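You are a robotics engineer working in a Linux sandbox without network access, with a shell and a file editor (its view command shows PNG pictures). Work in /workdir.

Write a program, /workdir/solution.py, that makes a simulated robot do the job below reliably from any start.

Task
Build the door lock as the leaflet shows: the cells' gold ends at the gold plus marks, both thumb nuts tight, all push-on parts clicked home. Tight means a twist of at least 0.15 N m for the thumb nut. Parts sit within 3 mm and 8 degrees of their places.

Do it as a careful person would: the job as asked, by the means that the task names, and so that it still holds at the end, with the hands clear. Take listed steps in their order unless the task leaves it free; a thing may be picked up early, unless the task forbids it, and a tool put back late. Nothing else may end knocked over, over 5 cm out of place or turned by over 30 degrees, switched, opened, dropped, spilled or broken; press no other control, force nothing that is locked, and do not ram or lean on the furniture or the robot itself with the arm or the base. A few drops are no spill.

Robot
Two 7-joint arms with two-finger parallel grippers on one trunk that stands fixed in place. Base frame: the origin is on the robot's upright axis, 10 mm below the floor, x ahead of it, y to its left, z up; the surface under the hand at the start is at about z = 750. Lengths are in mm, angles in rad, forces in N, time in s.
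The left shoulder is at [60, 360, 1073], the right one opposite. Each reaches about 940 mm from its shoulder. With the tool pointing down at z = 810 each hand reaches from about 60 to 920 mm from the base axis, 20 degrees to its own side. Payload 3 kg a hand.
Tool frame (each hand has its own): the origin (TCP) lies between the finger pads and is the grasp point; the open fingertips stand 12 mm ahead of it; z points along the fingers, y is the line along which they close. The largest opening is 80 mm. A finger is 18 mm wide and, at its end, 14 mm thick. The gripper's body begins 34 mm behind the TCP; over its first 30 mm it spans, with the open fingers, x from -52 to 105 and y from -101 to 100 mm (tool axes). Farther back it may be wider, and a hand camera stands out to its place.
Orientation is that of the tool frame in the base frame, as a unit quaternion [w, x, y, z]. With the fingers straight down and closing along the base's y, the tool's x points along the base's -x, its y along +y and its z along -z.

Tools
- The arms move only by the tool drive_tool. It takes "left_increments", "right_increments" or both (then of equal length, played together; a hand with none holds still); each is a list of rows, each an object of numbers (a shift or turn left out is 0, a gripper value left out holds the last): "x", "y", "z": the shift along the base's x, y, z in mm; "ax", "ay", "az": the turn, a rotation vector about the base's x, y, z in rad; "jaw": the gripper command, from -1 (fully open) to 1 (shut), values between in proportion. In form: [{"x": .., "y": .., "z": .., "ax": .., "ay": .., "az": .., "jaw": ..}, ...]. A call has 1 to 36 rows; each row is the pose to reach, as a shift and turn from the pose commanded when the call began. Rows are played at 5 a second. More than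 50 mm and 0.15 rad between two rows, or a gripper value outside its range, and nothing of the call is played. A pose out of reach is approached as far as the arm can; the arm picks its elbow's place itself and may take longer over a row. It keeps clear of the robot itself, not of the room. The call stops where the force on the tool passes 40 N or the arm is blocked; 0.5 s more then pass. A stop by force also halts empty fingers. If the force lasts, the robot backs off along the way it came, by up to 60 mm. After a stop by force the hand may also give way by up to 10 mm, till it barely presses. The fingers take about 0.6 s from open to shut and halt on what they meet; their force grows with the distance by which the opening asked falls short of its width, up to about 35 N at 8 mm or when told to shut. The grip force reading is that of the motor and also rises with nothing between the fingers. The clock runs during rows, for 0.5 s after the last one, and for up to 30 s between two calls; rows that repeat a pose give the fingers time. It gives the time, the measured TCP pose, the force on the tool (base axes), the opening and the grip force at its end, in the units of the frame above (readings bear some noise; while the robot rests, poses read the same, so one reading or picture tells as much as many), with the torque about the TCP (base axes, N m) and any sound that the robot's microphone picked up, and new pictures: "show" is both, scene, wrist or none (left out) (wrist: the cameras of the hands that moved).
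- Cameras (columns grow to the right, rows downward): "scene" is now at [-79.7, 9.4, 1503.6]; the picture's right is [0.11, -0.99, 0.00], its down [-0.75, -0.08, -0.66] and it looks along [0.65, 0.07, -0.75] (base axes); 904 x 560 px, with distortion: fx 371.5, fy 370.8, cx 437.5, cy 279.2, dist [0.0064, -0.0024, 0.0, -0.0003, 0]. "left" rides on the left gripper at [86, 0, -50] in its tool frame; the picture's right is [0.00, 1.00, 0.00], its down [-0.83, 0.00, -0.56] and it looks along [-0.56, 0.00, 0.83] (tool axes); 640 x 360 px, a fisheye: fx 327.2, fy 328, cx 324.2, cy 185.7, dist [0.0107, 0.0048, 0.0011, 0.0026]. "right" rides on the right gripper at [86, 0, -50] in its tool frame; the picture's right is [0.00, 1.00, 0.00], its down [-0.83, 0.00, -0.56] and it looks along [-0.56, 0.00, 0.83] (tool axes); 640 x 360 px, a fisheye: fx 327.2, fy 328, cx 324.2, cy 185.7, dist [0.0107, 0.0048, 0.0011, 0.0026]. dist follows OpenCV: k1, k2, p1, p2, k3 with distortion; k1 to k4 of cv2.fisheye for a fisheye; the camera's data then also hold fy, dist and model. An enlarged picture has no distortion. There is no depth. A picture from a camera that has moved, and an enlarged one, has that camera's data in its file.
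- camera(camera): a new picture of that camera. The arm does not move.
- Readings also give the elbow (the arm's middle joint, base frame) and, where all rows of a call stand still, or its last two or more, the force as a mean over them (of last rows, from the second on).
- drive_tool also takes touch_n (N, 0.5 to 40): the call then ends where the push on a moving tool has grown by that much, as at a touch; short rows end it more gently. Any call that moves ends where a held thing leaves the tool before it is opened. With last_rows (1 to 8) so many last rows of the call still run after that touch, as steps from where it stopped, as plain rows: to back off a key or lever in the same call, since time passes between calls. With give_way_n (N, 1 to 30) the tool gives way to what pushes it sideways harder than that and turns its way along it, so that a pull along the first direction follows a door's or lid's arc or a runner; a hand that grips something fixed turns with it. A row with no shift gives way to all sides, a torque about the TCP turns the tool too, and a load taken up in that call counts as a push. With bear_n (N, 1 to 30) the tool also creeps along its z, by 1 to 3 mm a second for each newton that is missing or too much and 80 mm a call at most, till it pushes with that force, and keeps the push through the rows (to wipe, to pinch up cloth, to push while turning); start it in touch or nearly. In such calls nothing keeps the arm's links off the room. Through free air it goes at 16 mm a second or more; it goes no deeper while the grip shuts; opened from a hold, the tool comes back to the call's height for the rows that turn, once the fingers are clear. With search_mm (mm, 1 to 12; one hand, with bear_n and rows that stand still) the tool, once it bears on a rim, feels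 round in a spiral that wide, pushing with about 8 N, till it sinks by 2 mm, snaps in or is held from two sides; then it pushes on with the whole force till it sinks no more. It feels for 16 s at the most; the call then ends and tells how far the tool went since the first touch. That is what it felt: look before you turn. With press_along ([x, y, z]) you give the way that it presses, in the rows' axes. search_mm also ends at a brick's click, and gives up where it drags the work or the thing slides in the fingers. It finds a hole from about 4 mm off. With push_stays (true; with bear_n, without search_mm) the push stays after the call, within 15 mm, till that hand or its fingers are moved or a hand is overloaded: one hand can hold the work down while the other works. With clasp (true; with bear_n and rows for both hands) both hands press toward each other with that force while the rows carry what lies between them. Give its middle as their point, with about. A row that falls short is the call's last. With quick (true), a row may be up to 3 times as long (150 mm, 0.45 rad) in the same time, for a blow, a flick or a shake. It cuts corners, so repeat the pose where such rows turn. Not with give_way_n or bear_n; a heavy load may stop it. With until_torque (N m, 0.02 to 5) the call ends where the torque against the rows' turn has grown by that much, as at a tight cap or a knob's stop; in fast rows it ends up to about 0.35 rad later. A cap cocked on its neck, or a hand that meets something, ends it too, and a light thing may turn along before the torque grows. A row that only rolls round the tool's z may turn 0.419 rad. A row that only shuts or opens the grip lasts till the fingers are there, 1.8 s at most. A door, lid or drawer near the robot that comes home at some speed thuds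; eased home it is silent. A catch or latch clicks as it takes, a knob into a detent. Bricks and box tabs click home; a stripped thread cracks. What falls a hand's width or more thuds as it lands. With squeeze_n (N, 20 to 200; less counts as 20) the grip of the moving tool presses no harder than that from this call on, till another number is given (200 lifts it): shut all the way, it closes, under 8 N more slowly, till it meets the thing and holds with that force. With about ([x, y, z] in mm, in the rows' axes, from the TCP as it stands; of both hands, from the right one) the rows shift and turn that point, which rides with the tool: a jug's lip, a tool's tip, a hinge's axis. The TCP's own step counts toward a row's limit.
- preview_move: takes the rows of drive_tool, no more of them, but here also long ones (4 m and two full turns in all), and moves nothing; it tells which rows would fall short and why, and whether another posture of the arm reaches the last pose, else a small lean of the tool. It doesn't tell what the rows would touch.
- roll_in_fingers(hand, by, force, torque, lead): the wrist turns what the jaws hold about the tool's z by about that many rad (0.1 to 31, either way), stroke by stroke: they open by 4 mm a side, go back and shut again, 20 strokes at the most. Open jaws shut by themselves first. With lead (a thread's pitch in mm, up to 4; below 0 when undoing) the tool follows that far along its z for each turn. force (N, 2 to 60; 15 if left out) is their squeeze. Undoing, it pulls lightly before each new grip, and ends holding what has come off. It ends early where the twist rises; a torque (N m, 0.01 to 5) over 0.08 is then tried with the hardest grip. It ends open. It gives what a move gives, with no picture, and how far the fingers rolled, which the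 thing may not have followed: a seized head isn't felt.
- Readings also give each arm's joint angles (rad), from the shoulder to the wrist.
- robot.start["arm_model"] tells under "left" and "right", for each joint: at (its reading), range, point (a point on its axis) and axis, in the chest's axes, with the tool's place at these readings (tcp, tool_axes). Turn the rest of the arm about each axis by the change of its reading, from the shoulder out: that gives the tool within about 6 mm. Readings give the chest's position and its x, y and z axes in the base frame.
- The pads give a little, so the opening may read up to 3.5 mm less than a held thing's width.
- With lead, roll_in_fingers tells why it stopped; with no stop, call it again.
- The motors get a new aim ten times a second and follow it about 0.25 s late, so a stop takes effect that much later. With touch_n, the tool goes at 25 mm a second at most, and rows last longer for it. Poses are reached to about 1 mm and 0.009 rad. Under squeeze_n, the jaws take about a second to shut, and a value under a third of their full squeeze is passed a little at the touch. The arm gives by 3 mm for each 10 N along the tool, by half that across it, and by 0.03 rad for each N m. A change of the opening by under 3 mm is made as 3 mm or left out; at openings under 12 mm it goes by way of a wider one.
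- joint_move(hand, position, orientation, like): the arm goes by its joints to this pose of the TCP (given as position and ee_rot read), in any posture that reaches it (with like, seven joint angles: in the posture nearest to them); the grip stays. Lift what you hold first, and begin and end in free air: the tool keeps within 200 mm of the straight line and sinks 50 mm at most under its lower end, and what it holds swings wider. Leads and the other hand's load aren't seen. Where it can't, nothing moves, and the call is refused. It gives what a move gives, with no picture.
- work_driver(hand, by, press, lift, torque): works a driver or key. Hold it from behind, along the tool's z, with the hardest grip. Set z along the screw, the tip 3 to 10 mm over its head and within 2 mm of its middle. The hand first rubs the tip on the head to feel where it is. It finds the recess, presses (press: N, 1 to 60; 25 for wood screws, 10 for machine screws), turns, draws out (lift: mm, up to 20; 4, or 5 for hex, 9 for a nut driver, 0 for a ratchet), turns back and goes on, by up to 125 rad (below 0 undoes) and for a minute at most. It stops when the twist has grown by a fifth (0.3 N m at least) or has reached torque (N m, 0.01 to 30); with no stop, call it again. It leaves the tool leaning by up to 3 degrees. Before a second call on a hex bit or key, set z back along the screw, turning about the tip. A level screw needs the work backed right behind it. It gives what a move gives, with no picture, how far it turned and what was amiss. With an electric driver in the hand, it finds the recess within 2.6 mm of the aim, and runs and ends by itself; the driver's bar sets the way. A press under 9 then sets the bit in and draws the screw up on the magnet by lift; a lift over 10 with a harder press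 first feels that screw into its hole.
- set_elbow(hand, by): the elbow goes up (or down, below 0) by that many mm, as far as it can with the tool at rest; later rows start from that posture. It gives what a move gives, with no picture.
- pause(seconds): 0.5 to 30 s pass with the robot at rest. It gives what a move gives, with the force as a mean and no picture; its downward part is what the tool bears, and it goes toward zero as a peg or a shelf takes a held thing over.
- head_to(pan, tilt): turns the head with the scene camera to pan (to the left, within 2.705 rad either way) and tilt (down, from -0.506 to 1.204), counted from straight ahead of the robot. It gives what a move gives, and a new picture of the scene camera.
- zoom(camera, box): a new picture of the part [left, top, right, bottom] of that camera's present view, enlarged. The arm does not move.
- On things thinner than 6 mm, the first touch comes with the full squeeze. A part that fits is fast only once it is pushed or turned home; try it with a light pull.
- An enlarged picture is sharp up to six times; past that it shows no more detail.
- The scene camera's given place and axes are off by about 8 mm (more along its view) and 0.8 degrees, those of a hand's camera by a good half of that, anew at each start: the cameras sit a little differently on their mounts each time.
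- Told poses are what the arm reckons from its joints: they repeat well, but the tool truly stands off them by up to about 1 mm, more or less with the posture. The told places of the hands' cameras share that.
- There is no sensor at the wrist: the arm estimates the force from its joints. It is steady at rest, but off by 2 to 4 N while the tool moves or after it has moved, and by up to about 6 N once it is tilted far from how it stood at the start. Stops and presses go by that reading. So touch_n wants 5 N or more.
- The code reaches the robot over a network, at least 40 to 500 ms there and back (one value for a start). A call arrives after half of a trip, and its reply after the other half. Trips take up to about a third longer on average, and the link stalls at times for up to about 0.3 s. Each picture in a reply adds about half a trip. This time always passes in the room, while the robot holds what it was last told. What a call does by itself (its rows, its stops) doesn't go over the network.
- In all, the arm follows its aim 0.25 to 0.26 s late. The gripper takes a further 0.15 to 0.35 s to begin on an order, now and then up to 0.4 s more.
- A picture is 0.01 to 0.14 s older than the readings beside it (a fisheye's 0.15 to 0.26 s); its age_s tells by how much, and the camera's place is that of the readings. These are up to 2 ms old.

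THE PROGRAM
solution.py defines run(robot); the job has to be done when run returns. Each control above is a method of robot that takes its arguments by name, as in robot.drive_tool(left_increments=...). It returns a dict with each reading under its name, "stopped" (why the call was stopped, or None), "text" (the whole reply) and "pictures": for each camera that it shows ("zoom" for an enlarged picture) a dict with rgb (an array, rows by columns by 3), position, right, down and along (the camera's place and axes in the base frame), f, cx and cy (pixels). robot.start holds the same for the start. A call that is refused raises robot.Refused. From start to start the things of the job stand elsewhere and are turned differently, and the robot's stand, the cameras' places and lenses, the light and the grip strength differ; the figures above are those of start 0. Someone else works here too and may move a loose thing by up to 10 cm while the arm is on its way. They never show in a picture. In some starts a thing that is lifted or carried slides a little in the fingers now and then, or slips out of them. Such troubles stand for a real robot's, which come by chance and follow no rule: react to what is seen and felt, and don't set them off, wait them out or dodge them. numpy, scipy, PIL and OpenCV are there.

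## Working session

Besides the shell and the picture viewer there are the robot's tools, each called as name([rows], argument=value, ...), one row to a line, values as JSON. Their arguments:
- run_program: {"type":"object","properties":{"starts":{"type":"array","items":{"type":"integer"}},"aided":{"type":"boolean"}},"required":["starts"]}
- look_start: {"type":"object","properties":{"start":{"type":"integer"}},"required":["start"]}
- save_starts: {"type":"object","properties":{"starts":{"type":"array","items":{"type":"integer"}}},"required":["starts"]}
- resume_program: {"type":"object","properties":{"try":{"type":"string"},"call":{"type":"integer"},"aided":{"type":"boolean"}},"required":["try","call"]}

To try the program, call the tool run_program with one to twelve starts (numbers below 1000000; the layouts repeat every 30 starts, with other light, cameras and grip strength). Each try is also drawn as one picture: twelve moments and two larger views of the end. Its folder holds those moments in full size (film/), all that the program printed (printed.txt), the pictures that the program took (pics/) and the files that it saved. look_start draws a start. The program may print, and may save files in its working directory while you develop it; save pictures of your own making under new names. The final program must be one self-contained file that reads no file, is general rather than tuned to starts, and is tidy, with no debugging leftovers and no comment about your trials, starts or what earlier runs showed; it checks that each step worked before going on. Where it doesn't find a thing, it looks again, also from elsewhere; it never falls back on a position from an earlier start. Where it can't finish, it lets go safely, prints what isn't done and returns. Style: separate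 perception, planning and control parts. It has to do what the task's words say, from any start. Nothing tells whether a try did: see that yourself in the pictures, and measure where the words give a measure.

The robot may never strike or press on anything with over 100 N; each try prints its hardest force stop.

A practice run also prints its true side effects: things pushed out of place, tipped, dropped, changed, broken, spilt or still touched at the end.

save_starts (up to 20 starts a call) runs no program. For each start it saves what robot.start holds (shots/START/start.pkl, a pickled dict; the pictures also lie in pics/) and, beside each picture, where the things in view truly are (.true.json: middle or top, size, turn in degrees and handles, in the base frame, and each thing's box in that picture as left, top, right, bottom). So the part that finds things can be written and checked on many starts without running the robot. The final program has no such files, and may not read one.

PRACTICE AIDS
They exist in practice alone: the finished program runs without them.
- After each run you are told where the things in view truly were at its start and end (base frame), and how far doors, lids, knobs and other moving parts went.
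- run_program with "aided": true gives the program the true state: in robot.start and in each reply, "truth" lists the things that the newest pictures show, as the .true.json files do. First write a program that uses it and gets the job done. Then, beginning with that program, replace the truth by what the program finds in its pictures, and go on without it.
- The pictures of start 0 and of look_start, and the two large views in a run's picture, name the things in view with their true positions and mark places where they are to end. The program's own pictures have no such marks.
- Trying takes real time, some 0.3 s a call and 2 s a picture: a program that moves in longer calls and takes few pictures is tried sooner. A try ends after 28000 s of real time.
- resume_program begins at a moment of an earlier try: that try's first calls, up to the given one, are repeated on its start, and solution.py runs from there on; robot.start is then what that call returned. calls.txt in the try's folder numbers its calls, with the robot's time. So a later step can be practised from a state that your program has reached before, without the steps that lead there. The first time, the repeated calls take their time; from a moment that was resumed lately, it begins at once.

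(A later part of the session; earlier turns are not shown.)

```bash
cd /workdir && cat src/m_control.py src/p_job.py
```

```text
# =====================================================================================
# Control
# =====================================================================================

class Setback(Exception):
    """A step did not go as planned; the job looks again and takes it up anew."""


class Rig:
    """The robot, with its latest readings and a count of the parts heard to click home, less those that popped out."""

    def __init__(self, robot):
        self.robot, self.reading, self.clicks = robot, robot.start, 0

    def move(self, control, **arguments):
        try:
            self.reading = getattr(self.robot, control)(**arguments)
        except self.robot.Refused as refusal:
            raise Setback(f"a move was refused: {refusal}")
        sounds = " ".join(line for line in self.reading["text"].splitlines() if line.startswith("heard"))
        self.clicks += sounds.count("snap") + sounds.count("click") - sounds.count("pop")
        return self.reading

    def zoom(self, camera, box):
        return self.robot.zoom(camera=camera, box=[float(edge) for edge in box])["pictures"]["zoom"]


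class Head:
    def __init__(self, rig):
        self.rig, self.camera = rig, Camera()

    def look(self, pan, tilt):
        """A view of the whole table, joined from enlarged pictures."""
        lens = self.rig.move("head_to", pan=pan, tilt=tilt)["pictures"]["scene"]
        columns = np.linspace(*np.clip(lens["cx"] + lens["f"] * np.array((-0.94, 0.94)), 3, lens["rgb"].shape[1] - 3), 5)
        rows = lens["cy"] + lens["f"] * np.linspace(-0.27, 0.33, 3)
        boxes = [(left - 3, top - 2, right + 3, bottom + 2)
                 for left, right in zip(columns, columns[1:]) for top, bottom in zip(rows, rows[1:])]
        return View(stitch([self.rig.zoom("scene", box) for box in boxes]), self.camera)


class Arm:
    """One arm with its gripper and its camera."""
    STIFFNESS = 2.7         # N for each mm by which the aim lies below what the tool presses on
    SIDE_GIVE = 0.15        # mm by which the arm gives to a side force of 1 N

    def __init__(self, rig, name):
        self.rig, self.name = rig, name
        side = 1 if name == "left" else -1
        self.reach, self.camera = Reach(side), Camera()
        self.rest, self.rest_joints = tool_pose((420, 500 * side, 1120), 0.0), None
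        self.aim = self.pose        # the pose last commanded, from which rows count
        self.is_shut = False
        self.lens = rig.reading["pictures"][name]
        self.mount = inverse(self.pose) @ View(self.lens, self.camera).told

    def read(self, name):
        return np.array(self.rig.reading[f"{self.name}_{name}"], float)

    @property
    def pose(self):
        return pose(self.read("position"), Rotation.from_quat(np.roll(self.read("ee_rot"), -1)).as_matrix())

    @property
    def width(self):
        return float(self.read("width"))

    @property
    def grips(self):
        return self.is_shut and self.width > 2.5

    @property
    def fingers(self):
        return Body(fingers_shape(self.width), self.pose)

    def _pixels(self, points, camera):
        local = apply(inverse(camera), points)
        angle = np.arctan2(np.linalg.norm(local[:, :2], axis=1), local[:, 2])
        return (self.lens["cx"], self.lens["cy"]) + self.lens["f"] * angle[:, None] * unit(local[:, :2])

    def sees(self, points, tool, blockers):
        """Which of the points the camera would show with the tool at that pose."""
        camera = nudged(tool @ self.mount, self.camera.mount_error)
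        pixels = self._pixels(points, camera)
        hidden = np.any([blocker.hides(points, camera[:3, 3], -0.25) for blocker in blockers], axis=0)
        return np.all((pixels > 0) & (pixels < self.lens["rgb"].shape[1::-1]), axis=1) & ~hidden

    def look(self, points, margin=10):
        """An enlarged view round the points."""
        pixels = self._pixels(points, nudged(self.pose @ self.mount, self.camera.mount_error))
        size = np.array(self.lens["rgb"].shape[1::-1])
        low, high = np.clip(pixels.min(axis=0), 0, size), np.clip(pixels.max(axis=0), 0, size)
        half = np.clip((high - low) / 2 + margin, 50, (230, size[1] / 2 - 1))
        middle = np.clip((low + high) / 2, half, size - half)
        return View(self.rig.zoom(self.name, np.r_[middle - half, middle + half]), self.camera, [self.fingers])

    def _drive(self, changes, opening=None, **guards):
        """Plays shifts and turns from the aim. Returns why the arm stopped short, or None."""
        jaw = {} if opening is None else {"jaw": float(np.clip(1 - opening / 40, -1, 1))}
        rows = [dict(zip(("x", "y", "z", "ax", "ay", "az"), change.tolist()), **jaw) for change in changes]
        stopped = self.rig.move("drive_tool", **{f"{self.name}_increments": rows}, **guards)["stopped"]
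        self.is_shut, last = self.is_shut if opening is None else opening == 0, changes[-1]
        self.aim = self.pose if stopped else pose(self.aim[:3, 3] + last[:3], turn(last[3:]) @ self.aim[:3, :3])
        return stopped

    def follow(self, poses, opening=None, **guards):
        for first in range(0, len(poses), 21):
            changes = [np.r_[target[:3, 3] - self.aim[:3, 3], turn_vector(target @ inverse(self.aim))]
                       for target in poses[first:first + 21]]
            if stopped := self._drive(changes, opening, **guards):
                return stopped

    def glide(self, *targets, opening=None, step=40.0, **guards):
        """Moves through free air by way of the targets, and checks the arrival."""
        for _ in range(3):
            poses = [tool for start, end in zip((self.aim, *targets), targets) for tool in self.reach.path(start, end, step)]
            if stopped := self.follow(poses + poses[-1:], opening, **guards):
                raise Setback(f"the {self.name} arm was stopped: {stopped}")
            miss = offset(self.aim, self.pose)
            if norm(miss[:3]) < 1.5 and norm(miss[3:]) < 0.02:
                return
            self.aim, targets = self.pose, targets[-1:]
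        raise Setback(f"the {self.name} arm fell short of its aim")

    def approach(self, tool, step):
        """Moves to the pose with care. A touch just short of it counts as arrival."""
        try:
            self.glide(tool, step=step, touch_n=10)
        except Setback:
            if norm(offset(self.pose, tool)[:3]) > 3:
                raise

    def settle(self):
        """At rest, takes up the posture that the arm first had there, since the elbow wanders during work."""
        if self.rest_joints is None:
            self.rest_joints = self.read("joint angles")
        if np.abs(self.read("joint angles") - self.rest_joints).max() > 0.5:
            self.rig.move("joint_move", hand=self.name, position=self.rest[:3, 3].tolist(), like=self.rest_joints.tolist(),
                          orientation=np.roll(Rotation.from_matrix(self.rest[:3, :3]).as_quat(), 1).tolist())
            self.aim = self.pose

    def rise(self, height, step=20.0):
        self.glide(shifted(self.aim, Z * height), step=step)

    def open(self, opening):
        self._drive([np.zeros(6)], opening)

    def shut(self):
        self.open(0)
        return self.width

    def lower(self, depth):
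        """Goes down slowly till it touches something. Returns whether it did."""
        return bool(self.follow([shifted(self.aim, -Z * step) for step in np.arange(1, depth + 1)], touch_n=7))

    def feel_round(self):
        """Bears lightly on the rim that it has met, and feels round for the way in."""
        self._drive([np.zeros(6)] * 3, bear_n=7, search_mm=3)
        self.aim = self.pose

    def sink(self, level, slack):
        """Lowers the tool toward the level, feeling for the way if need be. Returns whether it came within slack of it."""
        for attempt in range(3):
            if attempt:
                self.feel_round()
            self.lower(self.pose[2, 3] - level + 3)
            if self.pose[2, 3] - level < slack:
                return True
        return False

    def press(self, force):
        """Presses down harder by steps, giving way to the side, till the force is reached or something clicks; then lets up."""
        at_rest, clicks = self.read("ft_force"), self.rig.clicks
        for _ in range(9):
            push = self.read("ft_force") - at_rest
            if self.rig.clicks > clicks or push[2] > force - 1.5:
                break
            step = np.r_[self.SIDE_GIVE * push[:2], -min(3, (force - push[2]) / self.STIFFNESS)]
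            if self.follow([shifted(self.aim, step)]):
                break
        self.follow([self.pose])

    def roll(self, angle, rise=0.0):
        """Turns the hand about the upright through the TCP."""
        shares = np.linspace(0, 1, int(abs(angle) / 0.39) + 2)[1:]
        if stopped := self._drive([np.r_[Z * rise, Z * angle] * share for share in shares]):
            raise Setback(f"the {self.name} arm was stopped: {stopped}")

    def twist(self, torque):
        """Turns what is between the fingers clockwise and lets go. Returns whether it withstood the torque."""
        reply = self.rig.move("roll_in_fingers", hand=self.name, by=4.0, force=60, torque=torque, lead=PITCH)
        self.aim = self.pose
        return "torque asked for" in (reply["stopped"] or "")


# =====================================================================================
# Job
# =====================================================================================

@dataclass
class Load:
    """A part in an arm's fingers."""
    arm: Arm
    part: Part
    hold: np.ndarray        # the part's pose in the tool's frame
    width: float

    @property
    def body(self):
        return self.part.body.at(self.arm.pose @ self.hold)

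    def tool_for(self, goal):
        return goal @ inverse(self.hold)


class Job:
    ATTEMPTS, ATTEMPTS_IN_ALL = 12, 60
    FIRM_PUSH, DRAGGING_PUSH = 33.0, 9.0
    STROKE, TIGHT_TWIST = 4.2, 0.17
    HEAD_AIMS = ((0, 0.8), (0.15, 0.76), (-0.15, 0.84))

    def __init__(self, robot):
        self.rig, self.scene = Rig(robot), Scene()
        self.head = Head(self.rig)
        self.arms = {arm.reach: arm for arm in (Arm(self.rig, "left"), Arm(self.rig, "right"))}
        self.load = None
        self.doubted = set()
        self.faults = []
        self.surveys = 0

    @property
    def planner(self):
        return Planner(self.scene, list(self.arms))

    def run(self):
        undone = self.build() if self.persist("finding the case", self.get_ready) else ["the whole job"]
        self.persist("clearing the hands", self.withdraw, looking=False)
        undone = self.faults + undone
        print("Not done: " + ", ".join(undone) if undone else "The door lock is built.")

    def build(self):
        """Works through the seats; after a setback, also through those whose parts it may have upset. Returns what is left."""
        agenda = list(self.scene.seats)
        while agenda and self.surveys < self.ATTEMPTS_IN_ALL:
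            seat, surveys = agenda[0], self.surveys
            if not self.persist(f"fitting the {seat.kind.name}", partial(self.install, seat)):
                break
            upset = self.scene.unsecured() if self.surveys > surveys else []
            agenda[:1] = [other for other in upset if other not in agenda]
        return [seat.kind.name for seat in agenda]

    def persist(self, name, step, looking=True):
        """Tries a step until it works, with free hands and a new look at the table after each setback."""
        for attempt in range(self.ATTEMPTS):
            try:
                if attempt and looking and self.scene.seats:
                    self.survey()
                step()
                return True
            except Setback as setback:
                print(f"Setback in {name}: {setback}")
        return False

    # Looking

    def survey(self):
        self.withdraw()
        view = self.head.look(*self.HEAD_AIMS[self.surveys % len(self.HEAD_AIMS)])
        self.surveys += 1
        self.scene.take_in(view)
        if not self.scene.lock:
            raise Setback("the case is not in sight")
        return view

    def get_ready(self):
        """Finds the case, learns from it the parts' size and how the cameras sit, and then finds the parts."""
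        scene, overview = self.scene, self.survey()
        seen = scene.lock.body
        (first, views), (second, more_views) = (self.calibrate(arm, overview, seen) for arm in self.arms.values())
        if norm(first.position - second.position) > 5 or abs(first.scale - second.scale) > 0.015:
            raise Setback("the hands' cameras disagree about the case")
        case = Body(seen.shape, nudged(first.pose, offset(first.pose, second.pose) / 2), (first.scale + second.scale) / 2)
        self.head.camera.mount_error = fit_head_mount(overview, seen, case)
        scene.level, scene.scale = case.position[2], case.scale
        scene.seats = leaflet_seats(plus_ends(views + more_views, case))
        scene.take_in(View(overview.picture, self.head.camera))
        scene.lock.body = case

    @staticmethod
    def find_fingers(arm):
        pads = [apply(arm.pose, list(product((-9, 9), (38 * side, 58 * side), (-6, 12)))) for side in (-1, 1)]
        return [lock_on(View(arm.look(pad, 25).picture, arm.camera), arm.fingers, 13) for pad in pads]

    def calibrate(self, arm, overview, seen):
        """Calibrates a hand's camera on the case and, before two backgrounds, its fingers. Returns the case and views of it."""
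        views, at_rest = [], self.find_fingers(arm)
        for height in (220, 120):
            strain, tool = self.planner.viewpoint(arm.reach, seen.position, height)
            if strain < np.inf:
                self.travel(arm, tool, 80)
                views.append(arm.look(seen.corners, 5))
        on_case = [lock_on(view, seen, 45) for view in views]
        on_fingers = [max(pair, key=lambda fix: fix.support) for pair in zip(at_rest, self.find_fingers(arm))]
        if not views or min(fix.support for fix in on_case + on_fingers) < 0.57:
            raise Setback(f"the {arm.name} camera does not make out the case and the fingers")
        arm.camera.mount_error, case = fit_mount(on_fingers, on_case)
        views = [View(view.picture, arm.camera, view.blockers) for view in views]
        arm.camera.white *= grey_of(views[-1], case) / grey_of(overview, seen)
        return case, views

    def look_at(self, arm, part, margin=10):
        others = [other.body for other in [self.scene.lock] + self.scene.loose if other is not part]
        near = [body for body in others if norm(body.middle - part.body.middle) < body.radius + part.body.radius + 40]
        return arm.look(part.body.corners, margin).behind(*near)

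    def find_part(self, arm, part):
        """Makes sure that the part is about where it was seen, and notes where exactly. Returns the view."""
        view = self.look_at(arm, part, 35)
        seen = spot_again(view, part)
< truncated lines 321-331 >
... self.scene.lock.body
        edges = lock.to_world(lock.shape.edges[:, :3])
        return edges[np.linalg.norm((edges - point)[:, :2], axis=1) < 85]

    def find_lock(self, arm, point, margin=None):
        """Notes where exactly the lock is, by its edges round the point."""
        view = arm.look(self.landmarks(point))
        if not self.scene.follow_lock(view.behind(self.load.body) if self.load else view, point, margin):
            raise Setback("the case is not where it was")

    def seek(self):
        """Looks for the stray part with a hand's camera, from several sides and in one place after another."""
        scene, size = self.scene, Hunt.RADIUS + self.scene.stray.body.radius
        for place in scene.hideouts():
            (reach, tools), views = self.planner.views_round(place, 40 + size), []
            for tool in tools:
                self.travel(self.arms[reach], tool, 80)
                views.append(self.arms[reach].look(place + np.vstack([ring(size, -15, 12), ring(size, 25, 12)]), 0))
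            if len(views) > 1:
                if len(self.landmarks(place)) > 600:
                    scene.follow_lock(views[-1], place)
                known = [part.body for part in [scene.lock] + scene.loose if part not in scene.doubles()]
                part = Hunt(views, scene.stray, known, scene.level).near(place)
                if Hunt.convinces(part):
                    return scene.found(part)
        raise Setback(f"no {scene.stray.kind.name} is in sight")

    # Moving

    def travel(self, arm, tool, opening=None):
        """Takes the empty hand to a pose, by a way above all things, after the other one has made room."""
        for other in self.arms.values():
            if other is not arm:
                self.park(other)
        track = self.planner.route(arm.reach, arm.aim, tool, HOVER, 35)
        arm.glide(track[0], *track, tool, opening=opening, step=46)

    def park(self, arm):
        if norm(offset(arm.aim, arm.rest)) > 5:
            track = self.planner.route(arm.reach, arm.aim, arm.rest, HOVER + 20, 35)
            arm.glide(track[0], *track, step=46)
            arm.settle()

    def withdraw(self):
        """Puts down what is held and takes both hands away."""
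        load, scene = self.load, self.scene
        if load:
            scene.lose(load.part)
        if load and load.arm.shut() and load.arm.grips:
            self.put_aside()
        elif load:
            load.part.body = load.body.at(shifted(load.body.pose, 20 * unit(load.part.body.middle - load.body.middle)))
        self.load = scene.held = None
        for arm in self.arms.values():
            if arm.grips:
                arm.open(arm.width + LEAVING_GAP)
            self.park(arm)

    def take(self, move):
        """Grips the move's part. Returns False if it lies so differently that the move has to be planned anew."""
        arm, part, grip = self.arms[move.reach], move.part, move.grip
        planned = part.body.pose
        self.travel(arm, shifted(planned @ grip.pose, Z * HOVER), grip.opening + 14)
        above = self.find_part(arm, part)
        if norm(offset(planned, part.body.pose)[3:]) > 0.25 or not arm.reach.allows(part.body.pose @ grip.pose):
            return False
        tool = part.body.pose @ grip.pose
        self.scene.tried.append(tool)
        arm.glide(shifted(tool, 32 * unit(Z - tool[2, 1] * tool[:3, 1])), opening=grip.opening, step=12)
        arm.approach(tool, step=5)
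        part.body, _ = fit_body([above, self.look_at(arm, part)], part.body, (2, 2, 2, 0.002, 0.002, 0.03))
        if norm(offset(arm.aim, part.body.pose @ grip.pose)[:3]) > 1.0:
            arm.approach(part.body.pose @ grip.pose, step=2)
        width = arm.shut()
        hold = inverse(arm.pose) @ part.body.pose
        hold[1, 3] -= (hold @ grip.pose)[1, 3]
        if not 0.72 * grip.width - 1 < width < grip.width + 1.5:
            arm.open(grip.opening)
            raise Setback(f"the fingers did not close on the {part.kind.name} as they should")
        self.load, self.scene.held = Load(arm, part, hold, width), part
        self.see_load()
        return True

    def see_load(self):
        """Notes how the load sits in the fingers: as before, slid down, or else. Returns the support for that."""
        load, before = self.load, self.load.body
        if not load.arm.grips:
            raise Setback(f"the {load.part.kind.name} slipped out of the fingers")
        view, pads = load.arm.look(before.corners, 15), load.arm.pose @ pose(Z * 7)
        fits = [fit_body([view], before, spreads, pads) for spreads in
                ((0.6, 0.4, 0.2, 0.01, 0.015, 0.02), (0.6, 0.4, 3, 0.01, 0.03, 0.02), (3, 0.4, 3, 0.02, 0.12, 0.05))]
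        body, share = fits[np.argmax([share - 0.04 * k for k, (_, share) in enumerate(fits)])]
        load.hold = inverse(load.arm.pose) @ body.pose
        return share

    def carry(self, tool):
        """Carries the load, low over the table, to that pose of the tool or as far above it as need be."""
        arm, body = self.load.arm, self.load.part.body.at(self.load.hold)
        track = self.planner.route(arm.reach, arm.aim, tool, 10 + 0.2 * body.radius, 16, [body.lattice()])
        arm.glide(track[0], *track, step=21)

    def release(self):
        arm, self.load, self.scene.held = self.load.arm, None, None
        arm.open(arm.width + LEAVING_GAP + 1)
        arm.rise(HOVER)

    def set_down(self, tool):
        """Sets the load on the table, with the tool about at that pose."""
        arm, part = self.load.arm, self.load.part
        self.carry(shifted(tool, Z * 20))
        arm.lower(arm.aim[2, 3] - tool[2, 3] + 3)
        self.see_load()
        body = self.load.body
        part.body = (body.levelled() if tilt_of(body.pose) < 0.4 else body).resting_on(self.scene.level)
        self.release()

    def put_aside(self):
        load = self.load
        tool = self.planner.aside(load.arm.reach, load.part, load.body, Grip(inverse(load.hold), load.width, gap=14))
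        if tool is None:
            raise Setback(f"there is no place for the {load.part.kind.name}")
        self.set_down(tool)

    def drag(self, move):
        """Draws the part over the table under the shut fingertips."""
        arm, part = self.arms[move.reach], move.part
        way = move.goal[:3, 3] - part.body.position
        tool = part.body.pose @ move.grip.pose
        self.travel(arm, shifted(tool, Z * HOVER + way / 2), 40)
        before = part.body.middle
        self.find_part(arm, part)
        arm.shut()
        tool = shifted(tool, part.body.middle - before)
        self.scene.tried.append(tool)
        arm.glide(shifted(tool, Z * 15), shifted(tool, Z * 4), step=12)
        if not arm.lower(14):
            raise Setback(f"the fingertips do not meet the {part.kind.name}")
        arm.follow([shifted(arm.aim, way * share - Z * self.DRAGGING_PUSH / arm.STIFFNESS) for share in np.linspace(0, 1, 16)])
        arm.rise(HOVER)
        part.body = part.body.at(shifted(part.body.pose, way))

    def carry_out(self, move):
        if move.hides_lock:
            self.travel(self.arms[move.reach], shifted(move.goal @ move.grip.pose, Z * HOVER), 80)
            self.find_lock(self.arms[move.reach], move.goal[:3, 3])
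        if not move.grip.width:
            self.drag(move)
        elif self.take(move):
            self.insert(move) if move.seat else self.set_down(move.goal @ move.grip.pose)

    # Building

    def install(self, seat):
        scene = self.scene
        if seat not in scene.filled and not scene.parts_for(seat):
            scene.stray = Part(seat.kind, Body(seat.kind.shape, seat.pose_in(scene.lock.body), scene.scale))
        if not scene.stray and (move := self.planner.lock_move()):
            self.carry_out(move)
        for count in range(8):
            if scene.stray and not (count and scene.stray.body.is_upright):
                self.seek()
                scene.adopt(seat)
            if seat in scene.filled:
                return self.secure(seat)
            move = cheapest((self.planner.next_move(part, seat) for part in scene.parts_for(seat)), among=1)
            if move is None:
                break
            self.carry_out(move)
        raise Setback(f"no way was found to bring the {seat.kind.name} to its seat")

    def sighting_pose(self, tool, point):
        """A pose near this one from which the load does not hide the lock round the point."""
        def in_sight(trial):
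            return np.sum(self.load.arm.sees(self.landmarks(point), trial, [self.load.body.at(trial @ self.load.hold)]))

        trials = [tool @ pose(Y * shift) for shift in (0, 30, -30, 60, -60, 90, -90)]
        return max([tool, *filter(self.load.arm.reach.allows, trials)], key=lambda trial: min(in_sight(trial), 900))

    def insert(self, move):
        """Sets the load into its seat, and presses it home if the fingers have room for that."""
        arm, seat, load, scene = self.load.arm, move.seat, self.load, self.scene
        turned = flat_pose(0, 0, 0, offset(seat.pose_in(scene.lock.body), move.goal)[5])
        entry = seat.entry * scene.scale
        for attempt in range(2):
            self.carry(self.sighting_pose(shifted(load.tool_for(move.goal), Z * (entry + 12)), move.goal[:3, 3]))
            if self.see_load() < 0.56 or tilt_of(load.hold @ move.grip.pose) > 0.15 or abs(arm.width - load.width) > 1.5:
                raise Setback(f"the {seat.kind.name} slid in the fingers")
            self.find_lock(arm, move.goal[:3, 3], 0.12 if move.hides_lock and not attempt else None)
            home = load.tool_for(seat.pose_in(scene.lock.body) @ turned)
            beside = shifted(home, seat.swerve * scene.lock.body.pose[:3, 0])
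            above = shifted(beside, Z * (arm.aim[2, 3] - home[2, 3]))
            arm.glide(above, above, shifted(beside, Z * (entry + 3)), shifted(home, Z * (entry + 3)), step=10)
            if arm.sink(home[2, 3], seat.inside * scene.scale):
                break
            arm.rise(entry + 5, step=8)
        else:
            raise Setback(f"the {seat.kind.name} does not go into its seat")
        if self.awaits_click(seat) and not seat.short:
            arm.press(self.FIRM_PUSH)
        scene.fill(seat, load.part, offset(scene.lock.body.pose, seat.pose_in(scene.lock.body) @ turned)[5])
        self.release()

    def awaits_click(self, seat):
        return seat.fit == SNAP and self.rig.clicks < 1

    def secure(self, seat):
        """Fastens and checks a seated part. One that fails twice is to be looked for and, if need be, fitted anew."""
        try:
            if seat.fit == THREAD:
                self.tighten(seat)
            elif seat.fit == TIGHT or self.awaits_click(seat):
                height = self.push_home(seat)
                if self.awaits_click(seat) or seat.fit == TIGHT and height > 1.8:
                    raise Setback(f"the {seat.kind.name} did not go home")
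            self.inspect(seat)
        except Setback:
            if seat in self.doubted:
                self.scene.empty(seat, upside_down=self.awaits_click(seat))
            self.doubted ^= {seat}
            raise
        for other in reversed(self.scene.filled):
            if self.rig.clicks < 0 and other.fit == SNAP and self.scene.lies_open(other):
                self.push_home(other)
        if self.rig.clicks < 0:
            self.faults.append(f"a part that popped out when the {seat.kind.name} was fitted")
        self.rig.clicks = 0

    def visit(self, seat):
        """Brings a hand above the seat, if none is there, and finds the lock. Returns the arm."""
        top = self.scene.top_of(seat)
        arm = min(self.arms.values(), key=lambda arm: norm(arm.aim[:3, 3] - top))
        if norm((arm.aim[:3, 3] - top)[:2]) > 10 or arm.aim[2, 3] - top[2] > 2 * HOVER:
            reach, tool = self.planner.pose_over(top)
            arm = self.arms[reach]
            self.travel(arm, shifted(tool, Z * HOVER), 40)
        self.find_lock(arm, top)
        return arm

    def push_home(self, seat):
        """Pushes a seated part down with the shut fingers. Returns how far above its place it is then felt to be."""
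        arm = self.visit(seat)
        home = tool_pose(self.scene.top_of(seat) + Z * FINGERTIP, heading_of(arm.aim))
        arm.shut()
        arm.glide(shifted(home, Z * (seat.entry + 3)), step=12)
        arm.lower(seat.entry + 6)
        arm.press(self.FIRM_PUSH)
        height = arm.pose[2, 3] - home[2, 3]
        arm.rise(15, step=10)
        arm.glide(shifted(home, Z * 45), opening=40, step=15)
        return height

    def inspect(self, seat):
        """Makes sure that the part shows in its seat. One that has clicked needs no proof by its colour."""
        arm = self.visit(seat)
        expected = self.scene.seated(seat)
        view = arm.look(expected.corners, 15).behind(*self.scene.neighbours(seat))
        for play in (0.3, 0.9):
            seen = sighting(view, seat.kind, expected, (play, play, play / 2, 0.01, 0.01, 0.02))
            recognised = seen.support > 0.55 and (seat.fit == SNAP or seen.colour > 0.4)
            if recognised and norm(seen.body.position - expected.position) < 2.5:
                return
        raise Setback(f"the {seat.kind.name} does not show in its seat")

    def tighten(self, seat):
        """Runs the nut down, stroke by stroke, till it is seen to sink no more; then has the wrist prove the twist."""
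        arm, scale = self.visit(seat), self.scene.scale
        home, levels = self.scene.seated(seat), []
        nut = home.at(shifted(home.pose, Z * 3))
        opening, grip = NUT.width * scale + 12, Z * (NUT.tips * scale + FINGERTIP)
        arm.roll(-self.STROKE / 2 - arm.reach.coordinates(arm.aim)[3])
        arm.glide(arm.reach.twisted(nut.position + grip, -self.STROKE / 2), opening=opening, step=10)
        while True:
            before = arm.look(nut.corners, 25)
            arm.roll(self.STROKE)
            nut, share = fit_body([before, arm.look(nut.corners, 25)], nut, (1.5, 1.5, 1 if levels else 3, 0.005, 0.005, 0.001))
            if share < 0.55:
                raise Setback("the thumb nut does not show on its stud")
            levels.append(nut.position[2] - home.position[2])
            arm.glide(arm.reach.twisted(nut.position + grip, self.STROKE / 2))
            stalled = len(levels) > 2 and levels[-3] - levels[-1] < 0.3 and levels[-1] < 1.8
            if (tight := stalled and arm.twist(self.TIGHT_TWIST)) or len(levels) > 20:
                break
            if stalled:
                arm.glide(arm.reach.twisted(nut.position + grip, self.STROKE / 2), opening=opening)
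            arm.shut()
            arm.roll(-self.STROKE, -PITCH * self.STROKE / FULL_TURN * (levels[-1] > 0.8))
            arm.open(opening)
        arm.rise(HOVER)
        if not tight:
            raise Setback("the thumb nut is not tight")


def run(robot):
    Job(robot).run()
```

```bash
cd /workdir && grep -n "==" runs/041_start180/trace.txt | head -30; awk '/== 5 /{f=1} f' runs/041_start180/trace.txt | cut -c1-200 | head -90
```

```text
6:#29 47s == 0 circuit board real 156
26:#48 92s == 1 deadbolt real 200
46:#66 119s == 2 yellow gear real 235
59:#86 139s == 2 yellow gear real 269
79:#111 211s == 0 circuit board real 372
83:#114 215s == 1 deadbolt real 378
87:#117 218s == 3 white gear real 382
93:#129 229s == 3 white gear real 411
115:#152 300s == 0 circuit board real 500
119:#155 303s == 1 deadbolt real 506
123:#158 306s == 2 yellow gear real 510
127:#161 310s == 4 black gear real 515
146:#178 336s == 5 sensor real 554
184:#227 413s == 5 sensor real 650
236:#308 612s == 5 sensor real 893
255:#354 793s == 5 sensor real 1184
262:#372 856s == 5 sensor real 1288
269:#390 920s == 5 sensor real 1390
276:#408 983s == 5 sensor real 1520
283:#426 1046s == 5 sensor real 1632
290:#444 1108s == 5 sensor real 1735
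297:#462 1172s == 5 sensor real 1841
304:#480 1237s == 5 sensor real 1965
311:#498 1303s == 5 sensor real 2078
#178 336s == 5 sensor real 554
#178 336s   move sensor left [739. 348. 755.] -> [732. 338. 755.] lean 0.0 cost 5.1 weak 2.9 w 17 tilt 1.57 1.57
#180 342s      spot sensor [ 0.3  0.8 -0. ] 0 sup 1.0 col 1.0
#183 346s      take sensor [ 0.5 -0.3  0. ] [4 0 0] sup 0.79
#185 347s      see_load sensor [-0.  0.  0.] [ 1  0 -2] sup 1.0
#185 347s      see_load sensor [-0.  0.  0.] [ 0  0 -2] sup 1.0
#185 347s      see_load sensor [ 0.5  0.  -0.4] [-1  4 -2] sup 1.0
#185 347s      took True width -1.1 37.0
#188 355s        lower 23.0 False [ -0.1   0.1 -19.8] [ 0.8 -1.1  9. ]
#189 355s      see_load sensor [0. 0. 0.] [ 1  0 -3] sup 1.0
#189 355s      see_load sensor [-0.  0.  0.] [ 1  0 -3] sup 1.0
#189 355s      see_load sensor [-0.1  0.   0.1] [ 1 -1 -7] sup 1.0
#191 358s   move sensor left [732. 338. 755.] -> [542. 540. 751.] lean 0.44 cost 22.3 weak 17.2 w 11 tilt 1.57 0.19
#193 364s      spot sensor [ 0.4  2.4 -0.3] 0 sup 1.0 col 1.0
#193 364s      took False width 28.1 0.1
#193 364s   move sensor left [747. 344. 755.] -> [501. 561. 751.] lean 0.44 cost 24.2 weak 20.0 w 11 tilt 1.57 0.19
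#196 373s      spot sensor [-0.1  0.5 -1.1] 0 sup 1.0 col 1.0
#199 376s      take sensor [ 0.2 -0.  -0.2] [0 0 0] sup 0.82
#201 378s      see_load sensor [-0.6  0.  -0.1] [ 0 -1 -1] sup 0.85
#201 378s      see_load sensor [ 0.  -0.  -0.7] [ 0 -8  1] sup 1.0
#201 378s      see_load sensor [-0.3 -0.  -0.4] [  0 -18   3] sup 1.0
#201 378s      took True width -1.7 37.4
#205 390s        lower 23.0 False [ -0.3   0.3 -20.1] [ 1.2 -0.9 12.4]
#206 390s      see_load sensor [ 0.1 -0.1  0. ] [0 1 1] sup 1.0
#206 390s      see_load sensor [ 0.  -0.1  0.1] [ 0 -1  1] sup 1.0
#206 390s      see_load sensor [ 1.1 -0.   2.2] [ 0 72 -1] sup 0.56
#208 393s   move sensor left [500. 561. 750.] -> seat lean 0.0 cost 1.9 weak 0.0 w 11 tilt 0.0 0.0
#210 398s      spot sensor [-1.9  0.1 -0.3] -1 sup 1.0 col 1.0
#213 401s      take sensor [-0.3  0.2 -0.5] [0 0 0] sup 0.73
#215 402s      see_load sensor [-0.2  0.2 -0. ] [-1 -1 -1] sup 1.0
#215 402s      see_load sensor [-0.1  0.2 -0.1] [-1 -4 -1] sup 1.0
#215 402s      see_load sensor [-0.4  0.2  0.1] [-3  1 -3] sup 1.0
#215 402s      took True width -1.4 37.4
#216 402s    ! drive_tool stopped in row 20 (left hand): the held thing left the tool; the commanded pose is now the measured one
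#216 402s    DROP sensor [550.7, 300.0, 797.1]
#216 407s Setback in fitting the sensor: the left arm was stopped: stopped in row 20 (left hand): the held thing left the tool; the commanded pose is now the measured one
#218 412s      settle left [-0.06 -0.56 -0.27  2.47 -0.15  1.22 -0.23] 
#227 413s   survey 14 of 14 lock 1.48 []
#227 413s == 5 sensor real 650
#233 439s   hunt sensor [541. 339.] 12s at [542. 339.   5.] tilt 1.57 sup 0.86 col 0.98
#233 439s   move sensor left [534. 341. 755.] -> [579. 341. 751.] lean 0.94 cost 20.6 weak 15.7 w 11 tilt 1.57 0.19
#235 457s      spot sensor [-0.6 -0.5 -0.4] 0 sup 1.0 col 1.0
#238 460s      take sensor [ 0.1  0.4 -0. ] [1 0 0] sup 0.79
#240 461s      see_load sensor [-0.   0.1 -0. ] [ 0  0 -2] sup 0.93
#240 461s      see_load sensor [ 0.   0.1 -0.1] [ 0  0 -2] sup 0.9
#240 461s      see_load sensor [ 0.1  0.  -0.1] [ 1 -2 -9] sup 0.9
#240 461s      took True width -1.6 37.1
#243 471s        lower 23.0 False [  0.3  -0.2 -20. ] [-0.8 -1.7 11.3]
#244 471s      see_load sensor [ 0.2 -0.1  0. ] [ 1  0 -1] sup 1.0
#244 471s      see_load sensor [ 0.  -0.1  0.2] [ 1 -3 -1] sup 1.0
#244 471s      see_load sensor [ 0.4 -0.1  0.1] [  3 -30  -5] sup 1.0
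#246 475s   move sensor left [580. 340. 750.] -> seat lean 0.0 cost 2.2 weak 0.0 w 11 tilt 0.0 0.0
#248 478s      spot sensor [ 2.8 -0.3 -0.2] -7 sup 1.0 col 1.0
#248 478s      took False width 28.4 0.0
#254 489s   hunt sensor [578. 341.] 17s at [578. 341.   8.] tilt 3.12 sup 0.81 col 1.00
#254 489s   move sensor left [578. 341. 766.] -> [627. 316. 758.] lean 0.44 cost 37.0 weak 31.2 w 11 tilt 3.12 1.74
#257 520s      spot sensor [0.7 0.  0.5] -524 sup 1.0 col 1.0
#260 524s      take sensor [ 0.9 -0.4  0.6] [0 0 0] sup 0.77
#263 526s      see_load sensor [-0. -0.  0.] [0 2 0] sup 0.84
#263 526s      see_load sensor [ 0.1  0.  -0.6] [ 0 -3  0] sup 1.0
#263 526s      see_load sensor [-0.7 -0.  -1.4] [  1 -58  -1] sup 0.5
#263 526s      took True width -1.3 36.9
#267 541s        lower 32.9 True [  0.2  -0.9 -30.8] [-2.7  0.6  1.2]
#268 541s      see_load sensor [-0.3  0.1 -0. ] [ 0 -1 -2] sup 1.0
#268 541s      see_load sensor [-0.1  0.1 -0.2] [ 0  4 -2] sup 1.0
#268 541s      see_load sensor [-0.1  0.1 -0.2] [-1  8 -9] sup 1.0
#277 557s   hunt sensor [621. 319.] 13s at [621. 319.   5.] tilt 1.55 sup 0.81 col 1.00
#277 557s   move sensor left [628. 315. 755.] -> [581. 360. 750.] lean 0.44 cost 24.2 weak 19.3 w 11 tilt 1.55 0.17
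#279 575s      spot sensor [-0.   0.6  0. ] 0 sup 1.0 col 1.0
#282 579s      take sensor [ 0.1 -0.1 -0.2] [ 2 -1  0] sup 1.0
#284 580s      see_load sensor [ 0.1 -0.1  0. ] [ 1 -2  2] sup 1.0
#284 580s      see_load sensor [ 0.1 -0.1  0.2] [  0 -12   2] sup 1.0
#284 580s      see_load sensor [ 0.4 -0.1  0.2] [  1 -27   5] sup 1.0
#284 580s      took True width -1.6 36.8
#286 590s        lower 23.0 True [  0.1   0.4 -19.8] [-0.4  1.6  1.7]
#287 590s      see_load sensor [-0.2  0.1 -0. ] [ 0 -4  1] sup 1.0
#287 590s      see_load sensor [ 0.1  0.2 -0.3] [ -1 -12  -2] sup 1.0
#287 590s      see_load sensor [ 0.2 -0.   0.4] [ 0  7 -1] sup 0.5
#289 593s   move sensor left [580. 360. 750.] -> seat lean 0.0 cost 2.2 weak 0.0 w 11 tilt 0.0 0.0
#291 597s      spot sensor [-2.1  0.8 -0.4] -2 sup 1.0 col 1.0
#294 600s      take sensor [-0.2  0.2 -0.4] [ 0  0 -1] sup 1.0
#296 602s      see_load sensor [0.1 0.  0. ] [0 1 0] sup 1.0
#296 602s      see_load sensor [ 0.1 -0.   0. ] [0 3 0] sup 1.0
#296 602s      see_load sensor [ 0.2  0.  -0.1] [-1 17  0] sup 1.0
#296 602s      took True width -1.4 36.7
#297 602s    ! drive_tool stopped in row 19 (left hand): the held thing left the tool; the commanded pose is now the measured one
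#297 602s    DROP sensor [512.9, 143.2, 819.5]
#297 606s Setback in fitting the sensor: the left arm was stopped: stopped in row 19 (left hand): the held thing left the tool; the commanded pose is now the measured one
#299 611s      settle left [ 0.15 -0.6  -0.44  2.46 -0.26  1.24 -0.14] 
#308 612s   survey 13 of 14 lock 1.42 []
```

```bash
cd /workdir && sed -n 125,175p runs/041_start187/trace.txt | cut -c1-260; sed -n 168,182p runs/041_start187/calls.txt | cut -c1-400
```

```text
#152 322s      see_load sensor [-0.   0.1  0. ] [ 0 -1  1] sup 1.0
#152 322s      see_load sensor [-0.2  0.1  0.1] [-1 -6  0] sup 1.0
#152 322s      took True width -1.5 28.4
#155 333s        lower 23.0 True [ -0.1  -0.4 -20.6] [ 1.1 -0.9 -2.5]
#156 333s      see_load sensor [0.6 0.1 0.1] [0 1 0] sup 1.0
#156 333s      see_load sensor [0.  0.1 0.5] [ 0 -5  0] sup 1.0
#156 333s      see_load sensor [0.3 0.1 0.4] [-1 -3  0] sup 1.0
#158 336s   move sensor right [400. 280. 735.] -> seat lean 0.0 cost 2.6 weak 0.0 w 13 tilt 0.0 0.0
#159 340s      settle left [ 0.03 -0.57 -0.35  2.46 -0.2   1.23 -0.2 ] 
#162 350s      spot sensor [-1.4 -0.2 -0.8] 2 sup 1.0 col 0.86
#165 354s      take sensor [ 0.1 -0.2 -0.2] [ 0  0 -1] sup 1.0
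#167 355s      see_load sensor [0. 0. 0.] [0 0 0] sup 1.0
#167 355s      see_load sensor [-0. -0.  0.] [0 2 0] sup 1.0
#167 355s      see_load sensor [-0.2  0.   0. ] [ 0 25  0] sup 1.0
#167 355s      took True width -1.3 27.7
#171 367s      see_load sensor [0.5 0.1 0.1] [0 3 0] sup 1.0
#171 367s      see_load sensor [0.  0.  0.6] [0 1 0] sup 1.0
#171 367s      see_load sensor [0.2 0.  0.4] [ 0 14  0] sup 1.0
#172 367s      follow_lock lock [ 0.2  1.2 -0.2] [ 3  1 -4] sup 0.53
#172 367s      follow_lock lock [ 1.2  0.4 -0.1] [ 2  0 15] sup 0.54
#173 371s        over [0.3 0.3 8.2]
#174 373s        lower 11.2 True [0.2 0.1 4.5] [ 0.1 -1.4  0.5]
#175 373s    ! drive_tool stopped in row 3 (right hand): the force on the tool passed its limit at 84 N (the readings are from after the stop); the commanded pose is now the measured one
#175 375s        feel 0 None [-0.2  0.2  2.5] [-1.3 -1.6 -0.1] ['the right tool went since the first touch: [-0.5, 0.3, -2.1]']
#176 376s        lower 5.5 False [-0.1  0.1  2.3] [-7.1 -2.1 22.9]
#176 376s      sunk sensor True [-0.1  0.1  2.3]
#177 376s    ! drive_tool stopped in row 1 (right hand): the force on the tool passed its limit at 62 N (the readings are from after the stop); the commanded pose is now the measured one
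#179 379s      follow_lock lock [0.2 0.4 0.2] [ 3 -2  0] sup 0.52
#179 379s      follow_lock lock [-0.3 -0.4  0.2] [ 3 -2  0] sup 0.52
#182 386s        lower 11.0 True [-0.1  0.2  1.4] [-1.2  0.6 -1. ]
#185 388s    ! drive_tool heard: snap
#186 389s        press 33.0 None [-0.3 -0.1  0.2] [-0.9  0.  -1.3]
#189 392s      follow_lock lock [-0.4 -0.3 -0.2] [ 0 -3 -1] sup 0.54
#189 392s      follow_lock lock [ 0.2  0.5 -0.2] [ 0 -3 -1] sup 0.55
#190 392s      inspect sensor [0.1 0.  0. ] [0 1 0] sup 0.94
#190 392s == 6 motor real 520
#190 392s   move motor left [475. 581. 735.] -> seat lean 0.0 cost 3.0 weak 0.0 w 21 tilt 0.0 0.0
#191 397s      settle right [-0.19 -0.54 -0.16  2.47 -0.08  1.21 -0.3 ] 
#193 402s      spot motor [-0.4  3.  -0.5] -54 sup 0.9 col 1.0
#196 406s      take motor [-0.1 -0.  -0.2] [ 0  0 -1] sup 0.91
#198 407s      see_load motor [ 0.1 -0.  -0. ] [ 0 -1 -1] sup 0.87
#198 407s      see_load motor [ 0.2 -0.  -0.1] [ 0  0 -1] sup 0.87
#198 407s      see_load motor [ 0.5 -0.  -0.3] [ 1  5 -2] sup 0.87
#198 407s      took True width -0.8 27.9
#203 425s      see_load motor [ 0.2 -0.2  0. ] [-1  3 -2] sup 0.84
#203 425s      see_load motor [ 0.2 -0.2 -0.2] [ 1 -5 -3] sup 0.88
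#203 425s      see_load motor [ 0.9 -0.2 -0.6] [ 1  3 -3] sup 0.87
#204 425s      follow_lock lock [-0.6 -0.3  0.9] [ 2  0 10] sup 0.65
#204 425s      follow_lock lock [0.3 0.1 0.9] [  2   0 -10] sup 0.66
#205 429s        over [-0.   0.7 10.1]
#206 432s        lower 13.1 True [0.2 0.4 3. ] [ 0.5  0.1 -1.8]
168 360.2 s drive_tool
169 365.1 s drive_tool
170 367.1 s drive_tool
171 367.3 s zoom
172 367.6 s zoom
173 371.0 s drive_tool
174 372.8 s drive_tool
175 374.7 s drive_tool
176 376.5 s drive_tool
177 377.6 s drive_tool
178 379.1 s drive_tool
179 379.3 s zoom
180 381.5 s drive_tool
181 383.2 s drive_tool
182 385.8 s drive_tool
```

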